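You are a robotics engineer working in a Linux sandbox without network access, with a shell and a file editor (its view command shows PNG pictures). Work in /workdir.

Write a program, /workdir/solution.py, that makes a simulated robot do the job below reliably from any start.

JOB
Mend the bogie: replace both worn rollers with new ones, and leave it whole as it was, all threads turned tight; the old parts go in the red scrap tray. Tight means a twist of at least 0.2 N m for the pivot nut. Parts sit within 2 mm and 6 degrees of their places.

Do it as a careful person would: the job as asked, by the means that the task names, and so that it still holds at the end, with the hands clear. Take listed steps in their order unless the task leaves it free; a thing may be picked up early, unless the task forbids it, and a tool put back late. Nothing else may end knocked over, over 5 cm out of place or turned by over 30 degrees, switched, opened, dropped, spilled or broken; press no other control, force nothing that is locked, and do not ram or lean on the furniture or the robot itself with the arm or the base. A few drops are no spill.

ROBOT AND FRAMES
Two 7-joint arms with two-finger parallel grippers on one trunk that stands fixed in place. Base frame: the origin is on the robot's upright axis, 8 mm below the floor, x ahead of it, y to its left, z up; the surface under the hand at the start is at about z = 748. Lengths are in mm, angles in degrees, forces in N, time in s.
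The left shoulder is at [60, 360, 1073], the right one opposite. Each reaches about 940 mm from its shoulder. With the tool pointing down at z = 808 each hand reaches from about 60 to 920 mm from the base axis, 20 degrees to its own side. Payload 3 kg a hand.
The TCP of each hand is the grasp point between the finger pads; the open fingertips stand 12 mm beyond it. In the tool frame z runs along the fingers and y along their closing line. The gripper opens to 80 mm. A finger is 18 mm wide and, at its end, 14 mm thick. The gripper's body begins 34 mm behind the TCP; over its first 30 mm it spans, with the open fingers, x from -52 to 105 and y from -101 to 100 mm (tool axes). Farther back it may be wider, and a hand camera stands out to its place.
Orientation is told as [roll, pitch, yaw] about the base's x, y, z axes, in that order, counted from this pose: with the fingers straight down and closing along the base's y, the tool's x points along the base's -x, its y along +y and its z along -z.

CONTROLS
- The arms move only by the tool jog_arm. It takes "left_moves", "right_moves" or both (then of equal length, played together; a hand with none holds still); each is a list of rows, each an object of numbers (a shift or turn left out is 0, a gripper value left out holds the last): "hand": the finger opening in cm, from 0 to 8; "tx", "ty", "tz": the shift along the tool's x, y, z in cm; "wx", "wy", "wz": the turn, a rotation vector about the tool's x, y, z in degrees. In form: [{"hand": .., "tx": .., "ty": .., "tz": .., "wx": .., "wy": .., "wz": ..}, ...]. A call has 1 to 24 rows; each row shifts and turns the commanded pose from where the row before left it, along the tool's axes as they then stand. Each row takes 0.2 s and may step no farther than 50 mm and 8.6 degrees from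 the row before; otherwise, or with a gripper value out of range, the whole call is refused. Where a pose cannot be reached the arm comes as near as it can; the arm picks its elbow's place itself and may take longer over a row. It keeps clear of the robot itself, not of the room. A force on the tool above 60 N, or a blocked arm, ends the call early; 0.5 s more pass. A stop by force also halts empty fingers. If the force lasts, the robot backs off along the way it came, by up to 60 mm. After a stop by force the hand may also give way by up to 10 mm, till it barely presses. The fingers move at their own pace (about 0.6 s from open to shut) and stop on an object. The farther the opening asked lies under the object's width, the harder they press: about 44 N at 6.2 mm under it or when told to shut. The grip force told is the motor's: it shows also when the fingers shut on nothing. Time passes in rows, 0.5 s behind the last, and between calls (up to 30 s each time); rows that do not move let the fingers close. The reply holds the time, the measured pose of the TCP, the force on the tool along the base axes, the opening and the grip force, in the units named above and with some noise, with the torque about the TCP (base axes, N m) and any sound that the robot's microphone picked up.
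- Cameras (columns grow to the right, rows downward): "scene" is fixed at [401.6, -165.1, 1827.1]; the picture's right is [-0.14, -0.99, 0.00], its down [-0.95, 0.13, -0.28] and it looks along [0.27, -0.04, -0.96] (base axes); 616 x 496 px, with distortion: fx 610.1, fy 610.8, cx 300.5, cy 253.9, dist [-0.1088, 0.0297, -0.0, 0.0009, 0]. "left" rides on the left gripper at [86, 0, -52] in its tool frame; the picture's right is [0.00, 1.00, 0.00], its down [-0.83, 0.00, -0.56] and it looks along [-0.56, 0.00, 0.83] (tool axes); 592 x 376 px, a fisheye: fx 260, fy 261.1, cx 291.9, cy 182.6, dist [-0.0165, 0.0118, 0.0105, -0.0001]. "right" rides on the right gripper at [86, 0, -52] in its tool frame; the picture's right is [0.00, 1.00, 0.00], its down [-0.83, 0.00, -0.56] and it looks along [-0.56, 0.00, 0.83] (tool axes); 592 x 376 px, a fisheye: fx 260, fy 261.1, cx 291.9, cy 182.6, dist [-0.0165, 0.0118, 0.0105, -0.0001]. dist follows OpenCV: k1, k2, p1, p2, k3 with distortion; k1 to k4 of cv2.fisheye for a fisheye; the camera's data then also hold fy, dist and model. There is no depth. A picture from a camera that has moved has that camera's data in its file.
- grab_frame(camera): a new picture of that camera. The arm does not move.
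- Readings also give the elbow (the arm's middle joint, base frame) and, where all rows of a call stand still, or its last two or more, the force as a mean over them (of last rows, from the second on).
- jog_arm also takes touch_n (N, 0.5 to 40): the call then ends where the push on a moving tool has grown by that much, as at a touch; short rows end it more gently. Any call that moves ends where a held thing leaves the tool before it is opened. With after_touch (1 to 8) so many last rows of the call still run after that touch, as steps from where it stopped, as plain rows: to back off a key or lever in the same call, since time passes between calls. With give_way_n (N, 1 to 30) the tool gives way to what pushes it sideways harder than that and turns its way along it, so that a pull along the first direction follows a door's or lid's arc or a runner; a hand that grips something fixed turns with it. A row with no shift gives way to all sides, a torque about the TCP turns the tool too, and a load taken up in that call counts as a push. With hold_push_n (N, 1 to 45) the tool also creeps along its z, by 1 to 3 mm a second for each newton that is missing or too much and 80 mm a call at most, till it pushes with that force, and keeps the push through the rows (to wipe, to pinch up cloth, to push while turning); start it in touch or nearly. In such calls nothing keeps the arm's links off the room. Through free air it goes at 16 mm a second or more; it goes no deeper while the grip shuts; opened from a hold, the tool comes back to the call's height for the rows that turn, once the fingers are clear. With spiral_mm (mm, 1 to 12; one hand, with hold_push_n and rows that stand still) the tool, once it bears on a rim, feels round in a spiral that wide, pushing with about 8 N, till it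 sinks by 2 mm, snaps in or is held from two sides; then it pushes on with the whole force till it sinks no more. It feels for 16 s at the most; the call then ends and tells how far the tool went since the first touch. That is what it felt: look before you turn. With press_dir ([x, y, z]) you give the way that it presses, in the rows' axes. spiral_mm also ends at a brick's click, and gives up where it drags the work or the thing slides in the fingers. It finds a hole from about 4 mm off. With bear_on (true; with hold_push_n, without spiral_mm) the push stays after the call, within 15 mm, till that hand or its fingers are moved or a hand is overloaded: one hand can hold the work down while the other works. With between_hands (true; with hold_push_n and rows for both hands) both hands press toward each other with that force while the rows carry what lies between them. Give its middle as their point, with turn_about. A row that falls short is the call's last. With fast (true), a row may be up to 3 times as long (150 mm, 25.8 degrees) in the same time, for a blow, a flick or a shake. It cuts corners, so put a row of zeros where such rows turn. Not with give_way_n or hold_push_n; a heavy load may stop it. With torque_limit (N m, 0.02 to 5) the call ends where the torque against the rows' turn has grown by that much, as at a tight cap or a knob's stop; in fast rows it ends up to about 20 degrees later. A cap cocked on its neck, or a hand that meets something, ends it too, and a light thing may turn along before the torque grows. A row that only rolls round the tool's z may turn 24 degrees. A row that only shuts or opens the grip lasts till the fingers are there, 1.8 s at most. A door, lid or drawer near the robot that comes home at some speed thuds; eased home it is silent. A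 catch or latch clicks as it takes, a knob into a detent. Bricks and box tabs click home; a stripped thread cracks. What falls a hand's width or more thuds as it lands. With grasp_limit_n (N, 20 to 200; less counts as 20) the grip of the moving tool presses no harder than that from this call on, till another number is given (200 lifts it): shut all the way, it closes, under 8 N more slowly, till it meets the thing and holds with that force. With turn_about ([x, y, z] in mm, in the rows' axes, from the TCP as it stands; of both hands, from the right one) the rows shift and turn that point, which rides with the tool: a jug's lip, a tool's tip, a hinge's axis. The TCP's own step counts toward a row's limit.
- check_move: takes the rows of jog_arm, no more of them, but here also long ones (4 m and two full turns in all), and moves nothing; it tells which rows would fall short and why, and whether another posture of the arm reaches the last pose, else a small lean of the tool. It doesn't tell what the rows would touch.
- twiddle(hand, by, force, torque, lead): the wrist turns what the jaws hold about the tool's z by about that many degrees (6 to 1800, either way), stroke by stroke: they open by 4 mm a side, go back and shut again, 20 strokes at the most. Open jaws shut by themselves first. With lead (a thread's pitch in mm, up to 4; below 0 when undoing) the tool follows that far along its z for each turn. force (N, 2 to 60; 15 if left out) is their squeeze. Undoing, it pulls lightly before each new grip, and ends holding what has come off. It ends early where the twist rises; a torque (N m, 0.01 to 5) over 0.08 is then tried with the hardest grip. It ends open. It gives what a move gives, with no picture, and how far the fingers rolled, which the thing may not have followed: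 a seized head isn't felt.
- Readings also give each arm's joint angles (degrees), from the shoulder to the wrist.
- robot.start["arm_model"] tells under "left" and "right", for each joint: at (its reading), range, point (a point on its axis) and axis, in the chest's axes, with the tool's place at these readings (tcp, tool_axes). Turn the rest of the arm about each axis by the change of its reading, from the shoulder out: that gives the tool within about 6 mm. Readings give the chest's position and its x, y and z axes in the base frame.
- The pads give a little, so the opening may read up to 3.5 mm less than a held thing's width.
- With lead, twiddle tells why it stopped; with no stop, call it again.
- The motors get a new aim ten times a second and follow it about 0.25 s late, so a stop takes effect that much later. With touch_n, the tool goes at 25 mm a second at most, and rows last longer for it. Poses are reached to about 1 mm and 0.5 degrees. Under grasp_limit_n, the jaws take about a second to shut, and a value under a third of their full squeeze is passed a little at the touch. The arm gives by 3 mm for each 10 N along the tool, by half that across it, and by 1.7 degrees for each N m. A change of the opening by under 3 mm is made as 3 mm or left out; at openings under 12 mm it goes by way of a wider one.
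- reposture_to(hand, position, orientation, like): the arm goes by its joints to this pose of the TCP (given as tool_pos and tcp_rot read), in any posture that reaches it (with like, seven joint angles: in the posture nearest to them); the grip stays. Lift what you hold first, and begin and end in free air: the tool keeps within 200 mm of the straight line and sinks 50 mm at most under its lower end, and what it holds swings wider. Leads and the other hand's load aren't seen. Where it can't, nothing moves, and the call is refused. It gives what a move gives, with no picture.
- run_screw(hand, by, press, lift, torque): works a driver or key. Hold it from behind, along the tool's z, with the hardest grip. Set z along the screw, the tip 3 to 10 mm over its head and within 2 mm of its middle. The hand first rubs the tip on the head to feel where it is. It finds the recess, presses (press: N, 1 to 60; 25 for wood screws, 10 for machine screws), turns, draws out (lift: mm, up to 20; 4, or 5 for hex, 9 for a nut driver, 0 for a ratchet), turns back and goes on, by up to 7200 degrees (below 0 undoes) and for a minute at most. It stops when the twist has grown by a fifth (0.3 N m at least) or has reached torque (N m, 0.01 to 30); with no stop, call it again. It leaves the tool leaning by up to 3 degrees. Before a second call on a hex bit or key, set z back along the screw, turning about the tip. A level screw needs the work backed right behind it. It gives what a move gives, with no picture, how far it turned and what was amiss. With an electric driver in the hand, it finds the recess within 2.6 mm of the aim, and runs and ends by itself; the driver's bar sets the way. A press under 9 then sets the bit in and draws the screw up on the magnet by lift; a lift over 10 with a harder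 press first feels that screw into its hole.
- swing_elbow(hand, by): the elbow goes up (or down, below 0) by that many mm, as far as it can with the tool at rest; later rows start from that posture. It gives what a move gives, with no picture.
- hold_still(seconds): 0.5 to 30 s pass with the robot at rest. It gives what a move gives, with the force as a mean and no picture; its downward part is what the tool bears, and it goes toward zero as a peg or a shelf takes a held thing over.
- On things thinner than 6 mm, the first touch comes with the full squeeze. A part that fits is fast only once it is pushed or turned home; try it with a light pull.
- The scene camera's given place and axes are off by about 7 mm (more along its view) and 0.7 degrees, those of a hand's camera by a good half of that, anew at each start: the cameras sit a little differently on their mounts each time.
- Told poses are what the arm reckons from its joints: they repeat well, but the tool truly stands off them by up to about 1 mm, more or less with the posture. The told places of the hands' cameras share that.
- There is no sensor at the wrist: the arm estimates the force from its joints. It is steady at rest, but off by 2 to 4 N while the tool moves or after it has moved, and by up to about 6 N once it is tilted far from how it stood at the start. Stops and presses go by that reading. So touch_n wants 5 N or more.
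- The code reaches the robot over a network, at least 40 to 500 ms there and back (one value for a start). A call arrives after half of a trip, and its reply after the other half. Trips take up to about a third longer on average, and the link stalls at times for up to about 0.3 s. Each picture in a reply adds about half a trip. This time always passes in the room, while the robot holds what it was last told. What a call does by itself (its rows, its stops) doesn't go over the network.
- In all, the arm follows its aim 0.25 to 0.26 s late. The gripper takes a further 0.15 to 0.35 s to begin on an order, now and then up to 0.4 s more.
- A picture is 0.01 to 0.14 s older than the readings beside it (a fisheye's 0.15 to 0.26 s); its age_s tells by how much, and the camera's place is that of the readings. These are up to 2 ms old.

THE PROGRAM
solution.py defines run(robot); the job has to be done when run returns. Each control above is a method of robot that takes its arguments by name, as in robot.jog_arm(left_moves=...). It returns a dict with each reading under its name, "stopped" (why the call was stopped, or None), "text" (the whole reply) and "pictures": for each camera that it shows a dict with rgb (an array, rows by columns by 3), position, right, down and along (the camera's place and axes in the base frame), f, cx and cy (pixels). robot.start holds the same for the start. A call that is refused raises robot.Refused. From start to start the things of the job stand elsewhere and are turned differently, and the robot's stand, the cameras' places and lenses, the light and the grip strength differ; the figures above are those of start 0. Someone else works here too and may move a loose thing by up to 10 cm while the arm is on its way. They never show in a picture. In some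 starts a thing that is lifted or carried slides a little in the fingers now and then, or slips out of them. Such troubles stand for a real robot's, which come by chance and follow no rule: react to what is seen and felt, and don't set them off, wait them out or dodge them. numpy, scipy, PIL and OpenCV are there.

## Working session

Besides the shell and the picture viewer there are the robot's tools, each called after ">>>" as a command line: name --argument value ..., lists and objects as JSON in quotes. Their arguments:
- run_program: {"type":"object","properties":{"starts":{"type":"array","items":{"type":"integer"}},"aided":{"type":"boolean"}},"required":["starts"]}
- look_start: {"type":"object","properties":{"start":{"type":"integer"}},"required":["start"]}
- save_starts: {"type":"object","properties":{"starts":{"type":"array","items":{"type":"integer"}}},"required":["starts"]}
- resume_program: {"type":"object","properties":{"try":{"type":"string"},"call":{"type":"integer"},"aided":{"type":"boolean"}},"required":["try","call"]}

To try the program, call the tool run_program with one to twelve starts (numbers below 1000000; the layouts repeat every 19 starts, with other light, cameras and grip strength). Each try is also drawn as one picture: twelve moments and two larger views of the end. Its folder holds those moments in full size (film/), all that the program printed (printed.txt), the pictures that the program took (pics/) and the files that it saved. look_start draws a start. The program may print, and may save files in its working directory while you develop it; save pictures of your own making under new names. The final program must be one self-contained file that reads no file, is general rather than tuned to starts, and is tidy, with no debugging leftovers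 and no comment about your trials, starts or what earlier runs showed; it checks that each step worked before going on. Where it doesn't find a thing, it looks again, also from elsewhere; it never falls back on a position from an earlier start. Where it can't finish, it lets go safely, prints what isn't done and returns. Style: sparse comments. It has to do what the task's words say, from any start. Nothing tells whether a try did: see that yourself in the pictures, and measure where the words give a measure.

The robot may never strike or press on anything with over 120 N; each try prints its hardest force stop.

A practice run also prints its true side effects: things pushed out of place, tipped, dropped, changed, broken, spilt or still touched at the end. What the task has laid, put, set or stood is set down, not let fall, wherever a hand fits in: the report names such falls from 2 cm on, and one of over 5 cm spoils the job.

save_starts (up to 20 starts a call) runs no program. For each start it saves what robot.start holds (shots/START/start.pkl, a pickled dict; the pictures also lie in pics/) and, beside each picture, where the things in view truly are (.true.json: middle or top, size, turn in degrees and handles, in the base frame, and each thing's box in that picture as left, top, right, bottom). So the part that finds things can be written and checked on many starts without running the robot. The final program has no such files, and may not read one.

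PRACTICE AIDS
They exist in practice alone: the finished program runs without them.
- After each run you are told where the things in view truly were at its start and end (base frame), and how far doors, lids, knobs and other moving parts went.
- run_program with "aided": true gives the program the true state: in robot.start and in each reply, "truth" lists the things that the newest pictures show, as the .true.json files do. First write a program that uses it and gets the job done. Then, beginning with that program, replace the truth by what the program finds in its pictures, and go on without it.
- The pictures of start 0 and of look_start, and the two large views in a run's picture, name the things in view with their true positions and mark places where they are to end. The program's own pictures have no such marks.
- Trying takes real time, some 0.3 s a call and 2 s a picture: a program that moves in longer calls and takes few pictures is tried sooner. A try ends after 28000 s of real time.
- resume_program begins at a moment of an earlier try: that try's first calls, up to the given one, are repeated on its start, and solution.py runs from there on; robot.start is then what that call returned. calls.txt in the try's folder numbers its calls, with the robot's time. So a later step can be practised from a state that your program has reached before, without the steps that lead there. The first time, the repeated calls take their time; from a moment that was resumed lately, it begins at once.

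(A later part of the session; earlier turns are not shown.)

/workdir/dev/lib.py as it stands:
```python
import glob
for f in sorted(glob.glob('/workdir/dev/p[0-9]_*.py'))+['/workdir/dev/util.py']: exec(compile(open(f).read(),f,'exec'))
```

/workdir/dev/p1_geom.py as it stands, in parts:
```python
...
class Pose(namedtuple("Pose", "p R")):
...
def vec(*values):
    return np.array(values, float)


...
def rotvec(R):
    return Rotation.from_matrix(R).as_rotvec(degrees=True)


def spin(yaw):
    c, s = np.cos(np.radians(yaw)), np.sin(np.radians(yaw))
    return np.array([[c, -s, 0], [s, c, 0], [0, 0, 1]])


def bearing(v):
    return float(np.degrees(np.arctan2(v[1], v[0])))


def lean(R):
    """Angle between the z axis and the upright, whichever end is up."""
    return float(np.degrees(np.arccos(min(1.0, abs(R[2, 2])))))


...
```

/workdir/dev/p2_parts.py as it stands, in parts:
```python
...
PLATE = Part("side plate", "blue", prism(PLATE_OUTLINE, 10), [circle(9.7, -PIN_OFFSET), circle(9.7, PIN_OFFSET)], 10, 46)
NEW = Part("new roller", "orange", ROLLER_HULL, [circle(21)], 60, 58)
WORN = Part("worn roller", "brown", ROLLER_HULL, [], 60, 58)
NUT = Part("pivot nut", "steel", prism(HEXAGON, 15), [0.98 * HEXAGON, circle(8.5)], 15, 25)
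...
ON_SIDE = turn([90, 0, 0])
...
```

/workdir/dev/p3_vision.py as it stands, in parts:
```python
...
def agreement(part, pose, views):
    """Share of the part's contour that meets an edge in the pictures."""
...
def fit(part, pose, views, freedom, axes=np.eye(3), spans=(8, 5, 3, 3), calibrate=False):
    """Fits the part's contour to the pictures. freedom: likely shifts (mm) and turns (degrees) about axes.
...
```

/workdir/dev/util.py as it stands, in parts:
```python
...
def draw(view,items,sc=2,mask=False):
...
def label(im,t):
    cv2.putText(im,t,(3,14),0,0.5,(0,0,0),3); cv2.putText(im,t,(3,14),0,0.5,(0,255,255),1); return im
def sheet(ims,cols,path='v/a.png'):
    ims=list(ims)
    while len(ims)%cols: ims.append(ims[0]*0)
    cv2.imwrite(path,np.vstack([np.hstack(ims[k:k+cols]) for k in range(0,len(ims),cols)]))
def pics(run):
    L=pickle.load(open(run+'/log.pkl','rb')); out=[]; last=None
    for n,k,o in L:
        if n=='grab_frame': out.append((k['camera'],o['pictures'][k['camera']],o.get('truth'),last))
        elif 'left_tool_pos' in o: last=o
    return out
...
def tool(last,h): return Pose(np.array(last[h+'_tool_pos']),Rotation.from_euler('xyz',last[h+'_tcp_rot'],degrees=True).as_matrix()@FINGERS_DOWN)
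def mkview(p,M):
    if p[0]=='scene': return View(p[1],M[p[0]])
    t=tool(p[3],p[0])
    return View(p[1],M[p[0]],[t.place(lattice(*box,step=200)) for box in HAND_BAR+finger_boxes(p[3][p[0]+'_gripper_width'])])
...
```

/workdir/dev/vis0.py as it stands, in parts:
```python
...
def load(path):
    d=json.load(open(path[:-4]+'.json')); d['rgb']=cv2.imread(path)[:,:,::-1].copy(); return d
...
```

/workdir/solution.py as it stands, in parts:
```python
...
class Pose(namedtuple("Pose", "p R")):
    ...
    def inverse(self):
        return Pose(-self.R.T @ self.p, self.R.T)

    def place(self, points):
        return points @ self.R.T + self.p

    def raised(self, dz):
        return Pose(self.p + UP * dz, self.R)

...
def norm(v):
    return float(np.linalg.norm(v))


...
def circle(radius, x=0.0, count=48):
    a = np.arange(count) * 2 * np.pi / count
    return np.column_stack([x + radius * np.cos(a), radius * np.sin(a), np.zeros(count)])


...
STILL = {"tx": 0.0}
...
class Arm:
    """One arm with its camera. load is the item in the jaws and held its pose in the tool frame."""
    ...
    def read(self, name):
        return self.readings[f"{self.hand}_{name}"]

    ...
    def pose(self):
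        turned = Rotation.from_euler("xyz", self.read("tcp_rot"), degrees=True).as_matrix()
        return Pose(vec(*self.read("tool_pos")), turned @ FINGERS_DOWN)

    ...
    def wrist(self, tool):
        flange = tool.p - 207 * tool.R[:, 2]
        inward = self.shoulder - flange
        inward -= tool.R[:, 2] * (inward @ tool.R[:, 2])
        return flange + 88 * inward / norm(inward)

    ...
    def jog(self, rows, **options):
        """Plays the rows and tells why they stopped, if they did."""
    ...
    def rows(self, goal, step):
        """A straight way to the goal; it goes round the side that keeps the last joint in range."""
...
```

```bash
cd /workdir; sed -n '/^11[0-9] /,/^18[0-9] /p' runs/014_start13/trace.txt | grep -v sits_at | cut -c1-150 | head -90; grep -E 'recognise' runs/014_start7/trace.txt | head -4 | cut -c1-150; ls runs/014_start13/film runs/014_start13/pics | head -20
```

```text
110   jog_arm t322 r [766.1 -286.5 787.6] [0.0 1.4 29.9] w57.4 F[-1 1 -4] q[0 51 7 84 -8 47 -19] {'touch_n': 7} STOP r 14: touch
111   jog_arm t323 r [765.2 -286.0 787.8] [-0.1 1.9 29.9] w79.9 F[-1 0 2] q[1 51 7 84 -8 47 -19]  
112   jog_arm t325 r [765.5 -285.8 812.5] [-0.1 1.9 29.9] w79.9 F[-1 2 0] q[0 48 7 85 -8 49 -19]  
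113   jog_arm t326 r [766.0 -286.1 853.2] [-0.1 1.9 29.9] w79.9 F[-1 2 1] q[0 44 7 85 -8 52 -20]  
114   pic#22 right worn roller [765 -288 769] y-141 t0
-- follow worn roller True [764.2 -287.4 768.6] y38.2 l0.0 ag0.96 co0.55 ERR [-0.8 0.6 -0.4] dy0.0 tilt0
>> transfer new roller
>> pick new roller
-- best_grip right [869.4 -36.8 782.6] yaw -195 tilt 48
115   jog_arm t328 r [765.9 -286.0 933.5] [-0.1 1.9 29.9] w79.9 F[-2 1 2] q[-0 38 8 84 -7 60 -20]  
116   jog_arm t333 r [867.7 -36.4 935.2] [-0.2 48.1 165.1] w79.9 F[-3 -2 2] q[22 58 4 61 -60 35 -99]  
117   jog_arm t334 r [869.5 -36.7 934.4] [-0.2 48.1 165.0] w79.9 F[-2 -2 3] q[22 58 4 60 -60 35 -99]  
118   pic#23 right 
-- follow new roller True [865.2 -31.5 764.6] y0.0 l0.0 ag1.00 co0.65 ERR [-0.8 0.5 -0.4] dy0.0 tilt0
119   jog_arm t336 r [865.1 -32.3 837.6] [0.5 47.9 165.4] w79.9 F[-1 -2 2] q[24 69 0 54 -62 33 -94]  
120   pic#24 right axle grease tin [953 393 776] y-75 t0
-- follow new roller True [865.3 -31.9 764.6] y0.0 l0.0 ag0.99 co0.69 ERR [-0.7 0.1 -0.4] dy0.0 tilt0
121   jog_arm t338 r [865.1 -31.4 824.8] [-0.2 47.8 164.8] w79.9 F[0 -0 2] q[24 70 0 53 -62 32 -93]  
122   jog_arm t340 r [865.9 -31.7 802.7] [-0.1 47.7 164.9] w79.9 F[-1 -1 3] q[24 74 -0 49 -62 32 -93] {'touch_n': 7} STOP r 8: touch
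!! TROUBLE in pick : the fingers touched something on the way to the new roller
>> recover 
123   jog_arm t341 l [480.1 400.0 1079.9] [0.1 -0.1 -0.1] w79.9 F[0 -0 -1] q[-20 -23 14 141 6 62 -10]  
124   jog_arm t342 r [865.9 -31.6 802.7] [-0.1 47.7 165.0] w79.9 F[-1 -1 4] q[24 74 -0 49 -62 32 -93]  
125   jog_arm t344 r [864.1 -31.7 934.8] [-0.2 47.8 164.8] w79.9 F[-1 -2 2] q[23 57 3 61 -59 36 -99]  
>> pick new roller
-- best_grip right [865.3 -31.9 782.6] yaw 0 tilt 38
126   jog_arm t346 r [842.9 -32.5 933.9] [-0.5 33.7 137.7] w79.9 F[-1 -2 4] q[27 74 6 26 -40 72 -99]  
127   jog_arm t348 r [843.1 -47.4 948.9] [-24.7 13.8 115.2] w79.9 F[-1 0 4] q[15 52 13 65 -33 41 -77]  
128   jog_arm t353 r [747.1 -31.0 934.8] [0.0 -37.9 0.0] w79.9 F[-2 -1 2] q[47 38 -25 100 -19 11 49]  
129   pic#25 right 
-- follow new roller True [867.6 -32.2 764.6] y0.0 l0.0 ag0.96 co0.76 ERR [1.6 -0.2 -0.4] dy0.0 tilt0
130   jog_arm t355 r [867.4 -32.6 934.6] [-0.2 -38.0 0.1] w79.9 F[-1 0 1] q[32 58 -14 64 -12 26 37]  
131   jog_arm t357 r [867.9 -31.8 837.8] [-0.2 -38.1 0.1] w79.9 F[-2 -0 2] q[32 69 -15 58 -12 21 40]  
132   pic#26 right 
-- follow new roller True [865.8 -31.6 764.6] y0.0 l0.0 ag0.99 co0.75 ERR [-0.2 0.4 -0.4] dy0.0 tilt0
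133   jog_arm t359 r [866.1 -31.0 824.6] [0.4 -38.2 -0.3] w79.9 F[-1 -2 3] q[31 70 -15 58 -12 19 40]  
134   jog_arm t362 r [865.6 -31.8 790.7] [-0.8 -37.7 0.6] w79.9 F[-2 -1 4] q[31 75 -16 53 -11 20 41] {'touch_n': 7} STOP r 11: touch
!! TROUBLE in pick : the fingers touched something on the way to the new roller
>> recover 
135   jog_arm t363 l [480.1 400.1 1079.9] [0.1 -0.1 -0.1] w79.9 F[-0 1 -0] q[-20 -23 14 141 6 62 -10]  
136   jog_arm t364 r [865.6 -31.6 790.7] [-0.5 -37.5 0.3] w79.9 F[-0 1 3] q[31 75 -15 53 -11 20 41]  
137   jog_arm t366 r [865.1 -33.1 935.1] [-0.1 -37.7 0.2] w79.9 F[-3 -0 2] q[32 57 -14 65 -11 26 36]  
>> pick new roller
-- best_grip right [865.8 -31.6 782.6] yaw -165 tilt 38
138   jog_arm t370 r [818.9 -45.2 934.8] [-0.3 -8.0 77.3] w79.9 F[-0 -1 2] q[16 70 15 30 -8 77 -54]  
139   jog_arm t372 r [797.7 -22.2 943.4] [-21.8 20.8 119.7] w79.9 F[-2 -0 0] q[27 46 -0 76 -30 38 -76]  
140   jog_arm t376 r [750.8 -62.7 934.9] [0.3 38.0 -164.8] w79.9 F[-1 1 2] q[12 35 9 101 -51 9 -130]  
141   pic#27 right 
-- follow new roller True [865.5 -32.2 764.6] y0.0 l0.0 ag1.00 co0.75 ERR [-0.5 -0.2 -0.4] dy0.0 tilt0
142   jog_arm t378 r [865.9 -32.3 933.4] [0.0 37.9 -165.1] w79.9 F[-3 -0 3] q[9 58 19 65 -40 24 -149]  
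143   jog_arm t379 r [864.9 -32.0 838.1] [0.0 38.0 -165.0] w79.9 F[-1 -0 2] q[12 68 15 60 -43 19 -145]  
144   pic#28 right 
-- follow new roller True [865.5 -31.9 764.6] y0.0 l0.0 ag0.95 co0.79 ERR [-0.5 0.1 -0.4] dy0.0 tilt0
145   jog_arm t381 r [865.7 -31.9 824.5] [0.0 38.0 -165.1] w79.9 F[-2 -1 2] q[12 70 15 58 -43 18 -146]  
146   jog_arm t384 r [865.4 -32.0 782.7] [0.0 37.8 -165.0] w79.9 F[-1 -0 3] q[13 76 14 52 -43 18 -146] {'touch_n': 7} 
147   pic#29 right 
-- follow new roller True [866.0 -32.0 764.6] y0.0 l0.0 ag0.95 co0.69 ERR [0.0 0.0 -0.4] dy0.0 tilt0
148   jog_arm t386 r [865.1 -31.9 782.8] [0.1 37.8 -165.0] w57.0 F[-2 -1 4] q[13 76 14 52 -43 18 -146]  
149   jog_arm t388 r [865.0 -31.9 782.9] [0.1 37.6 -164.8] w57.0 F[1 0 -3] q[13 76 14 52 -43 18 -146]  STOP r 3: the force on the tool passed its limi
!! TROUBLE in pick : the right arm was stopped: stopped in row 3 (right hand): the force on the tool passed its limit at 60 N (the readings are from a
>> recover 
150   jog_arm t389 l [480.2 400.0 1079.9] [0.1 -0.1 -0.1] w79.9 F[-2 -0 -0] q[-20 -23 14 141 6 62 -10]  
151   jog_arm t391 r [865.3 -31.7 934.8] [0.1 38.0 -164.9] w57.0 F[-1 -0 -4] q[9 58 19 65 -41 24 -148]  
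>> put 
152   jog_arm t395 r [837.6 -66.5 934.9] [0.1 38.0 126.2] w57.0 F[0 -1 -5] q[32 73 -12 28 -27 76 -91]  
153   jog_arm t396 r [837.0 -67.0 934.2] [0.0 37.9 125.8] w57.0 F[-1 -0 -5] q[32 74 -12 26 -27 76 -91]  
154   jog_arm t397 r [836.5 -67.3 934.2] [0.2 37.9 125.8] w57.0 F[-1 -1 -5] q[32 74 -12 26 -27 77 -91]  
155   jog_arm t398 r [835.9 -67.7 934.3] [0.1 37.9 125.3] w57.0 F[-2 -0 -6] q[34 73 -20 29 -19 75 -92]  
156   jog_arm t399 r [834.9 -70.0 934.1] [-0.2 37.5 124.0] w57.0 F[-1 -0 -5] q[35 72 -22 32 -17 74 -91]  
157   jog_arm t400 r [834.4 -70.2 934.6] [-0.3 37.5 123.5] w57.0 F[0 -0 -4] q[35 73 -22 30 -17 75 -91]  
!! TROUBLE in put : the right arm falls short
>> recover 
158   jog_arm t401 l [480.3 400.0 1079.8] [0.1 -0.1 -0.1] w79.9 F[-1 0 -1] q[-20 -23 14 141 6 62 -10]  
>> put 
159   jog_arm t402 r [772.6 -70.0 934.8] [0.2 37.8 113.1] w57.0 F[0 -1 -4] q[41 56 -19 58 -22 73 -76]  
160   pic#30 right new roller [773 -71 917] y-99 t0
-- check_grip held [-10.8 0.2 14.4] [164.0 21.4 58.1] | [772.5 -70.4 916.8] y-81.9 l1.2 ag0.95 co0.47 ERR [-0.5 0.6 -0.2] dy0.0 tilt0
161   jog_arm t404 r [773.7 -70.4 919.1] [0.3 38.9 113.2] w57.0 F[-1 -0 -6] q[42 58 -20 58 -23 72 -75]  
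162   pic#31 right new roller [774 -71 902] y-99 t1
-- check_grip held [-10.6 0.3 14.0] [164.1 21.4 58.1] | [773.5 -71.0 901.6] y-81.8 l0.1 ag1.00 co0.51 ERR [-0.5 -0.0 -0.4] dy0.0 tilt1
163   jog_arm t410 r [772.8 -71.0 823.3] [0.3 38.8 113.2] w57.0 F[-0 -0 -5] q[40 67 -18 56 -23 67 -71] {'touch_n': 7} 
164   jog_arm t411 r [772.9 -71.2 820.9] [0.3 38.8 113.3] w57.0 F[-1 0 -4] q[40 67 -18 56 -23 67 -71] {'touch_n': 7} STOP r 3: touch
165   jog_arm t412 r [773.7 -71.2 821.2] [-0.2 39.1 112.9] w79.9 F[-0 -3 3] q[40 67 -19 56 -24 67 -70]  
166   jog_arm t414 r [773.5 -70.8 845.5] [-0.2 39.0 112.9] w79.9 F[-0 -1 4] q[40 64 -19 57 -24 68 -71]  
167   jog_arm t415 r [773.9 -70.1 886.1] [-0.2 39.0 112.9] w79.9 F[-2 -1 2] q[41 60 -19 58 -24 70 -73]  
168   pic#32 right new roller [773 -72 803] y-100 t0
>> transfer new roller
>> pick new roller
-- best_grip right [711.6 182.3 782.6] yaw 45 tilt 25
169   jog_arm t417 r [773.9 -70.5 934.4] [-0.1 39.1 113.0] w79.9 F[-0 -1 3] q[41 57 -19 58 -24 74 -75]  
-- recognise scrap tray True seated=False [787.8 -151.8 754.3] y92.7 l0.0 ag0.82 co0.78 ERR [0.8 -0.8 0.3] dy-0.3 tilt0
-- recognise new roller True seated=False [433.1 -294.0 765.3] y90.2 l90.0 ag0.87 co0.63 ERR [-418.9 -546.0 -0.7] dy0.0 tilt0
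-- recognise new roller True seated=False [785.2 411.4 766.3] y-0.0 l0.0 ag0.63 co0.69 ERR [4.2 1.4 0.3] dy0.0 tilt0
-- recognise new roller False seated=False [433.1 -294.0 765.3] y90.2 l90.0 ag0.00 co0.00 ERR [-325.9 -410.0 -38.7] dy0.0 tilt0
runs/014_start13/film:
00_0s.png
01_23s.png
02_44s.png
03_62s.png
04_208s.png
05_247s.png
06_277s.png
07_326s.png
08_384s.png
09_455s.png
10_601s.png
11_812s.png

runs/014_start13/pics:
000_left.json
000_left.png
000_right.json
000_right.png
000_scene.json
```

```bash
cd /workdir; cat > dev/t.py <<'E'
from lib import *
run='runs/014_start13'; ps=pics(run); M=pickle.load(open(run+'/state.pkl','rb'))['mounts']
ims=[cv2.resize(cv2.imread(run+'/film/08_384s.png')[:376,:592],(592,376))]
for k in (24,26,29):
    v=mkview(ps[k],M); ims.append(label(draw(v,[],1),str(k)))
run='runs/014_start7'; ps=pics(run); M=pickle.load(open(run+'/state.pkl','rb'))['mounts']
for k in (0,1):
    v=mkview(ps[k],M); ims.append(label(draw(v,[(NEW,Pose(vec(433,-294,765),spin(90)@ON_SIDE)),(NEW,Pose(vec(852,252,766),np.eye(3)))],1),str(k)))
sheet(ims,2)
import pickle
L=pickle.load(open('runs/014_start13/log.pkl','rb'))
print(L[148][2]['stopped']); print(L[148][1]); print([ (i+1,L[i][2]['right_elbow']) for i in (120,121,133,145,147,148)])
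E
python3 dev/t.py
```

```text
stopped in row 3 (right hand): the force on the tool passed its limit at 60 N (the readings are from after the stop); the commanded pose is now the measured one
{'right_moves': [{'tx': 0.6129070536529764, 'ty': 0.001379079956556034, 'tz': -0.7901538089010902, 'wx': 0.0, 'wy': 0.0, 'wz': 0.0}, {'tx': 0.6129070536529764, 'ty': 0.001379079956556034, 'tz': -0.7901538089010902, 'wx': 0.0, 'wy': 0.0, 'wz': 0.0}, {'tx': 0.0}]}
[(121, [357.0, -226.9, 1102.0]), (122, [357.9, -226.0, 1080.1]), (134, [350.1, -211.0, 1077.1]), (146, [373.0, -266.0, 1069.0]), (148, [373.0, -266.0, 1069.0]), (149, [373.0, -266.9, 1070.0])]
```

View /workdir/v/a.png

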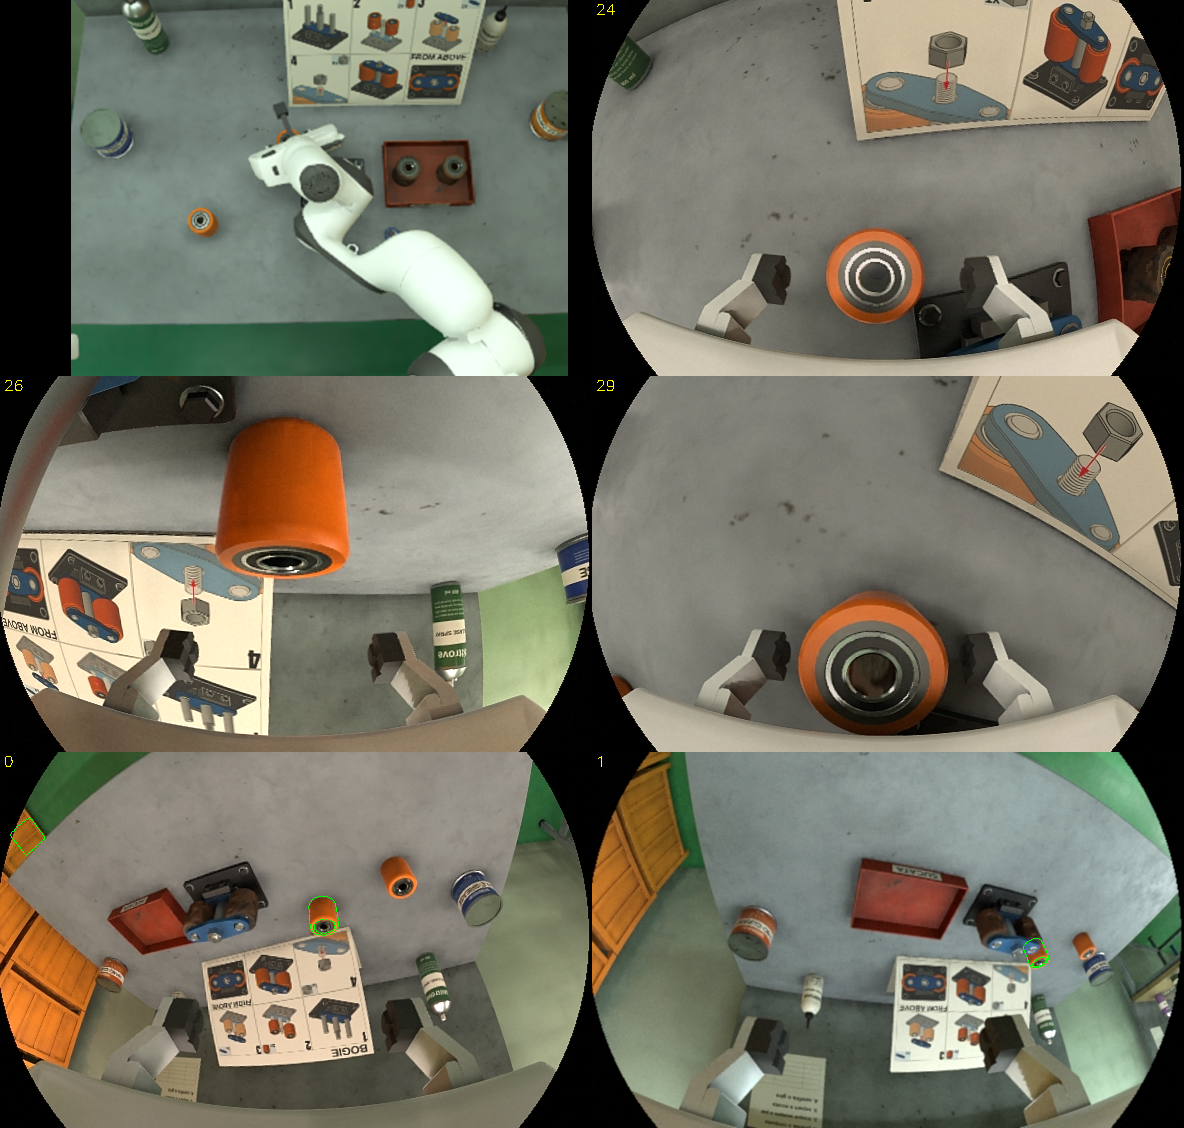

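```bash
cd /workdir; cat > dev/t.py <<'E'
from lib import *
L=pickle.load(open('runs/014_start13/log.pkl','rb'))
T=735
for i in (122,134,148):
    tl=tool(L[i-1][2],'right')
    for nm,p in (('pin',vec(773,-71,T+109)),('stud',vec(768,-119,T+127.5))):
        pts=tl.inverse().place(p+circle(8,count=8))
        print(i,nm,tl.inverse().place(p), 'wrist dist',norm(Arm(None,'right',L[i-1][2]).wrist(tl)-p))
    print(L[i-1][2]['right_force'],L[i-1][2]['right_ft_torque'])
E
python3 dev/t.py; cat dev/p[1-4]_*.py > solution.py; cat >> solution.py <<'E'
def run(robot):
    a=Arm(robot,'right',dict(robot.start))
    def say(t,s=None):
        print(t,a.read('tool_pos'),a.read('tcp_rot'),a.opening,a.read('force'),a.read('ft_torque'),a.read('joint angles'),(s or '')[:90])
    say('start')
    for k in range(8):
        s=a.jog(a.rows(a.pose.raised(3),3)+[STILL]*2); say('up',s)
    for c in ('scene','left'): robot.grab_frame(camera=c)
E
```

```text
122 pin [-22.93  61.99 -86.67] wrist dist 122.61616704327186
122 stud [ -4.08 109.63 -93.53] wrist dist 122.94492431565605
[-1.1, -0.9, 3.3] [0.13, -0.02, 0.23]
134 pin [ 40.99 -39.61 -98.5 ] wrist dist 113.35978261183051
134 stud [  34.03  -87.8  -115.84] wrist dist 105.44294464878725
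[-2.3, -1.1, 3.5] [0.16, -0.03, 0.14]
148 pin [ -40.78   14.12 -109.06] wrist dist 107.96397747163353
148 stud [ -43.07   59.24 -134.17] wrist dist 93.70624346206746
[-2.4, -0.8, 3.9] [0.05, -0.15, 0.16]
```

>>> resume_program --try "014_start13" --call 148 --aided true

```text
start 13: the program ran to its end; ended at 398 s after 10 calls; force stops 0; side effects: lr new is still touched; picture: runs/015_start13/film.png
truly, at the start (base frame, mm): side plate middle [768.0, -119.0, 839.0], turned -97.0 degrees; new roller middle [866.0, -32.0, 765.0], turned -17.0 degrees; new roller middle [710.0, 183.0, 765.0], turned -158.0 degrees; pivot nut middle [768.0, -119.0, 854.0], turned 64.0 degrees; worn roller middle [773.0, -71.0, 803.0], turned -97.0 degrees; worn roller middle [762.0, -167.0, 803.0], turned -97.0 degrees; red scrap tray top [757.0, -339.0, 739.0], turned -97.0 degrees; red steel tray middle [757.0, -339.0, 753.0], turned -97.0 degrees
truly, at the end (base frame, mm): side plate middle [588.0, -259.0, 740.0], turned -150.0 degrees; new roller middle [866.0, -32.0, 788.0], turned -17.0 degrees; new roller middle [710.0, 183.0, 765.0], turned -158.0 degrees; pivot nut middle [608.0, -139.0, 742.0], turned -149.0 degrees; worn roller middle [765.0, -288.0, 769.0], turned -141.0 degrees; worn roller middle [753.0, -391.0, 769.0], turned -7.0 degrees; red scrap tray top [757.0, -339.0, 739.0], turned -97.0 degrees; wheel leaflet middle [1044.0, -262.0, 868.0], turned -97.0 degrees; red steel tray middle [757.0, -339.0, 753.0], turned -97.0 degrees; axle grease tin middle [953.0, 393.0, 776.0], turned -75.0 degrees
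start [865.1, -31.8, 782.6] [0.1, 37.8, -165.0] 57.0 [-2.4, -0.8, 3.9] [0.05, -0.15, 0.16] [13.2, 76.4, 14.0, 52.1, -42.6, 17.5, -145.9] 
up [865.1, -32.0, 782.5] [0.1, 37.8, -165.0] 57.0 [3.7, 1.6, -2.6] [-0.03, 0.33, 0.12] [13.1, 76.3, 14.1, 52.3, -42.6, 17.5, -146.1] 
up [865.3, -32.1, 786.3] [0.1, 38.0, -164.9] 57.0 [-0.8, -0.2, -5.0] [0.04, 0.01, 0.16] [13.1, 75.9, 14.0, 52.8, -42.8, 17.3, -145.9] 
up [865.2, -31.6, 790.8] [0.1, 38.0, -165.0] 57.0 [-0.2, 0.0, -6.5] [0.09, -0.15, 0.25] [13.0, 75.0, 14.0, 53.6, -42.9, 17.3, -145.6] 
up [865.5, -32.7, 794.2] [0.1, 38.0, -164.9] 57.0 [-0.7, 0.2, -5.3] [0.06, -0.19, 0.15] [12.8, 74.4, 14.1, 54.2, -42.9, 17.3, -145.7] 
up [865.2, -32.0, 796.4] [0.1, 38.0, -164.9] 57.0 [2.7, 2.0, -8.6] [0.08, -0.23, 0.14] [12.8, 74.1, 14.1, 54.6, -42.9, 17.3, -145.6] 
up [865.4, -32.0, 798.4] [0.0, 38.0, -165.0] 57.0 [1.6, 1.1, -6.4] [0.17, -0.23, 0.07] [12.8, 73.7, 14.1, 54.9, -43.0, 17.3, -145.5] 
up [865.3, -32.3, 803.2] [0.1, 37.8, -164.9] 57.0 [1.9, 1.2, -3.9] [0.11, -0.01, 0.1] [12.6, 73.0, 14.3, 55.5, -42.9, 17.8, -145.7] 
up [865.3, -32.2, 805.3] [0.1, 38.0, -164.9] 57.0 [3.2, 1.6, -7.0] [0.17, -0.09, 0.12] [12.6, 72.7, 14.3, 55.8, -43.0, 17.5, -145.5]
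```

```bash
cd /workdir; cat > dev/inhand.py <<'E'
from lib import *
def dataset(pats):
    D=[]
    for run in sorted(sum([glob.glob('runs/%s*'%p) for p in pats],[])):
        L=pickle.load(open(run+'/log.pkl','rb')); M=pickle.load(open(run+'/state.pkl','rb'))['mounts']; last=None; at={}; k=-1
        for n,a,o in L:
            if n=='grab_frame':
                k+=1; h=a['camera']
                if h in at and last[h+'_gripper_force']>15:
                    tl=tool(last,h); c=[t for t in o['truth'] if 'centre' in t and norm(tl.p-t['centre'])<45]
                    if not c: continue
                    t=min(c,key=lambda t:norm(tl.p-t['centre'])); part={p.name:p for p in (NEW,WORN,PLATE,NUT)}[t['name']]
                    R=tl.R@at[h].R.T; R=R@spin(t['yaw']-bearing(R[:,0]))
                    if abs(lean(R)-t['tilt'])>1.5: continue
                    D.append((run[5:]+'#%d'%k,part,mkview((h,o['pictures'][h],None,last),M),tl,Pose(np.array(t['centre']),R)))
            elif 'left_tool_pos' in o:
                last=o
                for h in('left','right'):
                    if a.get(h+'_moves',[{}])[0].get('hand')==0: at[h]=tool(o,h)
    return D
E
cat > dev/t.py <<'E'
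from inhand import *
D=dataset(['011','012','014'])
for part in (PLATE,NEW,WORN):
    out=[];nm=[]
    for name,p,v,tl,pose in D:
        if p is not part: continue
        fr=[0.7,0.3,4,0.1,0.1,1 if part is PLATE else 0]
        starts=[Pose(pose.p+tl.R[:,2]*z,pose.R) for z in ((0,-4,4,-8,8) if part is PLATE else (0,-6,6,-12,12))]
        fits=[fit(part,s,[v],fr,tl.R,spans=(14,10,6,4,3)) for s in starts]; sc=[agreement(part,f,[v]) for f in fits]
        f=fits[int(np.argmax(sc))]
        wrong=[s for s,g in zip(sc,fits) if norm(g.p-f.p)>3]
        out.append([*(tl.R.T@(f.p-pose.p)),rotvec(f.R@pose.R.T)[2],max(sc),max(wrong,default=0)]); nm.append(name)
    out=np.array(out); print(part.name,len(out),'mean',out.mean(0),'sd',out.std(0))
    for n,o in zip(nm,out):
        if abs(o[:3]).max()>2.2 or o[4]<0.55 or o[5]>o[4]-0.1: print('   ',n,o)
E
python3 dev/t.py
```

```text
side plate 62 mean [-0.    0.06 -0.89 -0.3   0.81  0.01] sd [0.47 0.29 0.98 0.67 0.14 0.04]
    011_start0#39 [-0.2  -0.11 -0.65 -0.07  0.45  0.  ]
    011_start0#40 [-0.22  0.14 -0.56 -0.53  0.51  0.  ]
    011_start1#15 [-0.25  0.26 -2.4  -1.14  0.85  0.  ]
    011_start1#16 [-0.43  0.7  -3.31 -1.33  0.92  0.  ]
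    011_start1#43 [ 0.53  0.66 -4.53 -4.01  0.87  0.  ]
    011_start1#44 [ 0.19  0.1  -2.74 -0.92  0.93  0.  ]
    012_start0#39 [-0.25 -0.02 -0.88 -0.36  0.52  0.  ]
    012_start1#15 [-0.39  0.29 -2.56 -0.33  0.85  0.  ]
    012_start1#16 [-0.09  0.4  -2.21 -0.3   0.92  0.  ]
    012_start1#41 [ 0.28  0.42 -2.76 -1.36  0.85  0.  ]
    012_start1#42 [ 0.35  0.07 -2.34 -1.2   0.85  0.  ]
    014_start14#38 [-0.16 -0.1   0.36  0.48  0.54  0.  ]
    014_start18#39 [-0.13 -0.01 -0.14 -0.7   0.51  0.35]
    014_start18#40 [-0.65  0.11 -0.55 -0.76  0.52  0.  ]
new roller 79 mean [ 0.2  -0.07 -0.88  0.    0.88  0.16] sd [0.56 0.32 1.21 0.   0.14 0.16]
    011_start1#30 [-0.06 -0.61 -2.52  0.    0.89  0.22]
    011_start1#31 [ 0.47 -0.99 -2.79  0.    0.87  0.22]
    011_start1#37 [ 1.02  0.34 -3.15 -0.    0.99  0.28]
    011_start1#38 [ 0.47  0.28 -3.05  0.    0.98  0.28]
    012_start1#27 [-0.08 -0.5  -2.88 -0.    0.73  0.22]
    012_start1#28 [-0.22 -0.49 -2.35  0.    0.73  0.22]
    012_start1#33 [ 0.96  0.17 -2.92 -0.    1.    0.35]
    012_start1#34 [ 0.1  -0.01 -2.65 -0.    0.98  0.35]
    012_start5#26 [ 0.77  0.36 -2.73  0.    0.61  0.12]
    012_start5#27 [ 0.14  0.32 -2.19  0.    0.51  0.12]
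    012_start5#33 [-1.59  0.08  2.88  0.    0.32  0.25]
    012_start5#34 [-1.    0.04  4.02  0.    0.39  0.28]
    014_start8#27 [ 0.18 -0.43 -2.36 -0.    0.97  0.  ]
worn roller 73 mean [ 0.14  0.15 -0.82  0.    0.88  0.32] sd [0.69 0.34 0.7  0.   0.11 0.21]
    011_start1#23 [-0.59  0.36 -2.5   0.    0.83  0.38]
    012_start1#21 [-0.69  0.39 -2.51  0.    0.79  0.38]
    014_start3#21 [ 0.4  -0.69 -0.47 -0.    0.64  0.57]
```

```bash
cd /workdir; cat dev/build.sh; cat dev/p1_geom.py; cat dev/p2_parts.py
```

```text
cd /workdir; cat dev/p[0-9]_*.py > solution.py; [ "$1" = final ] || cat dev/trace.py >> solution.py; python3 -m py_compile solution.py && wc -l solution.py
"""Mends the bogie: nut and side plate off, worn rollers into the tray, new rollers on, plate and nut back."""
from collections import namedtuple
from itertools import product

import cv2
import numpy as np
from scipy import ndimage
from scipy.spatial.transform import Rotation

UP = np.array([0.0, 0.0, 1.0])
FINGERS_DOWN = np.diag([-1.0, 1.0, -1.0])


class Trouble(Exception):
    """A step did not work out as planned."""


class Pose(namedtuple("Pose", "p R")):
    def __matmul__(self, other):
        return Pose(self.p + self.R @ other.p, self.R @ other.R)

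    def inverse(self):
        return Pose(-self.R.T @ self.p, self.R.T)

    def place(self, points):
        return points @ self.R.T + self.p

    def raised(self, dz):
        return Pose(self.p + UP * dz, self.R)

    def at_height(self, z):
        return self.raised(z - self.p[2])


def vec(*values):
    return np.array(values, float)


def norm(v):
    return float(np.linalg.norm(v))


def apart(a, b):
    """Level distance between two poses."""
    return norm((a.p - b.p)[:2])


def wrap(angle, period=360):
    return (angle + period / 2) % period - period / 2


def turn(rotvec):
    return Rotation.from_rotvec(np.array(rotvec, float), degrees=True).as_matrix()


def rotvec(R):
    return Rotation.from_matrix(R).as_rotvec(degrees=True)


def spin(yaw):
    c, s = np.cos(np.radians(yaw)), np.sin(np.radians(yaw))
    return np.array([[c, -s, 0], [s, c, 0], [0, 0, 1]])


def bearing(v):
    return float(np.degrees(np.arctan2(v[1], v[0])))


def lean(R):
    """Angle between the z axis and the upright, whichever end is up."""
    return float(np.degrees(np.arccos(min(1.0, abs(R[2, 2])))))


def aim(yaw, tilt=0):
    """Tool axes with a level closing line; the fingers lean by tilt toward the heading yaw."""
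    return spin(yaw) @ turn([0, -tilt, 0]) @ FINGERS_DOWN


def yaw_of(R):
    return bearing(R[:, 1]) - 90


def circle(radius, x=0.0, count=48):
    a = np.arange(count) * 2 * np.pi / count
    return np.column_stack([x + radius * np.cos(a), radius * np.sin(a), np.zeros(count)])


def prism(outline, height):
    return np.vstack([outline + UP * height / 2, outline - UP * height / 2])


def lattice(*spans, step):
    """Points that fill a box, corners included."""
    return np.array(list(product(*(np.linspace(a, b, 1 + int(np.ceil(abs(b - a) / step))) for a, b in spans))))


# Sizes in mm; heights are counted from the bench.
BENCH = 748.0
PIN_OFFSET = 48.0
ROLLER_SEAT = 38.0
PLATE_TOP = 109.0
STUD_TOP = 127.5
THREAD_LENGTH = 12.5
TRAY_HALF = vec(100, 75)
TRAY_FLOOR = 4.0
FINGERTIP = 12.3

# A part's z is along its hole. Rims are the edges on its end faces; width is what the jaws close on.
Part = namedtuple("Part", "name tone hull rims height width")
ROLLER_HULL = np.vstack([prism(circle(r), h) for r, h in ((29, 54), (28.2, 58), (26, 60))])
PLATE_OUTLINE = np.vstack([circle(17, -PIN_OFFSET), circle(17, PIN_OFFSET), [[0, 23, 0], [0, -23, 0]]])
TRAY_OUTLINE = np.array([[x, y, 0] for x in (-1, 1) for y in (-1, 1)]) * vec(*TRAY_HALF, 0)
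HEXAGON = circle(14.2, count=6)
PLATE = Part("side plate", "blue", prism(PLATE_OUTLINE, 10), [circle(9.7, -PIN_OFFSET), circle(9.7, PIN_OFFSET)], 10, 46)
NEW = Part("new roller", "orange", ROLLER_HULL, [circle(21)], 60, 58)
WORN = Part("worn roller", "brown", ROLLER_HULL, [], 60, 58)
NUT = Part("pivot nut", "steel", prism(HEXAGON, 15), [0.98 * HEXAGON, circle(8.5)], 15, 25)
TRAY = Part("scrap tray", "red", prism(TRAY_OUTLINE, 36), [], 36, 150)

ON_SIDE = turn([90, 0, 0])


def rests(part, floor):
    """The ways in which a part may lie on a level surface, at the base frame's axis."""
    yaws = {PLATE.name: range(0, 180, 10), TRAY.name: range(0, 180, 10), NUT.name: range(0, 60, 15)}
    ways = [Pose(UP * (floor + part.height / 2), spin(yaw)) for yaw in yaws.get(part.name, [0])]
    if part.name not in (PLATE.name, TRAY.name):
        ways += [Pose(UP * (floor + part.width / 2), spin(yaw) @ ON_SIDE) for yaw in range(0, 180, 15)]
    return ways


def sliding(part, pose, shift, rise=0.0):
    """Freedom of a fit for a part on a level surface; an upright roller shows no turn."""
    return [shift, shift, rise, 0, 0, 0 if part.hull is ROLLER_HULL and lean(pose.R) < 45 else 10]


def finger_boxes(opening):
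    inner = opening / 2
    boxes = [((-10, 10), (inner, inner + 15), (-7, FINGERTIP)), ((-10, 10), (inner + 7, inner + 22), (-20, -7)),
             ((-11, 11), (inner + 8, inner + 28), (-34, -20))]
    return [(x, (side * y[0], side * y[1]), z) for x, y, z in boxes for side in (-1, 1)]


def solid(pose, top, radius, half=(0, 0), offset=(0, 0)):
    """An upright block with round corners, as a row of numbers."""
    yaw = bearing(pose.R[:, 0])
    x, y, _ = pose.p + spin(yaw) @ vec(*offset, 0)
    return [x, y, np.cos(np.radians(yaw)), np.sin(np.radians(yaw)), *half, radius, top]


def gaps(points, solids):
    """Level distance of each point from each solid."""
    x, y, c, s, half_x, half_y, radius, _ = np.array(solids).T
    dx, dy = points[:, :1] - x, points[:, 1:2] - y
    return np.hypot(np.maximum(np.abs(c * dx + s * dy) - half_x, 0),
                    np.maximum(np.abs(c * dy - s * dx) - half_y, 0)) - radius


def solids_of(part, pose):
    top = pose.place(part.hull)[:, 2].max()
    if part is TRAY:
        walls = [solid(pose, top, 2, TRAY_HALF * along, (TRAY_HALF - 2) * along[::-1] * side)
                 for along in np.eye(2) for side in (-1, 1)]
        return walls + [solid(pose, top - part.height + TRAY_FLOOR, 0, TRAY_HALF)]
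    if part is PLATE:
        return [solid(pose, top, 21, (PIN_OFFSET - 4, 0))]
    radius = np.hypot(*part.hull[:, :2].T).max()
    return [solid(pose, top, radius) if lean(pose.R) < 45 else solid(pose, top, 0, (radius, part.height / 2))]


def frame_solids(bogie):
    """The fixed parts of the bogie, whose pose lies on the bench under the stud."""
    z = bogie.p[2]
    pins = [solid(bogie, z + PLATE_TOP, 9, offset=(side * PIN_OFFSET, 0)) for side in (-1, 1)]
    return pins + [solid(bogie, z + STUD_TOP, 9), solid(bogie, z + ROLLER_SEAT, 21, (PIN_OFFSET, 0)),
                   solid(bogie, z + 26, 0, (35, 42)), solid(bogie, z + 16, 5, (72, 55))]
```

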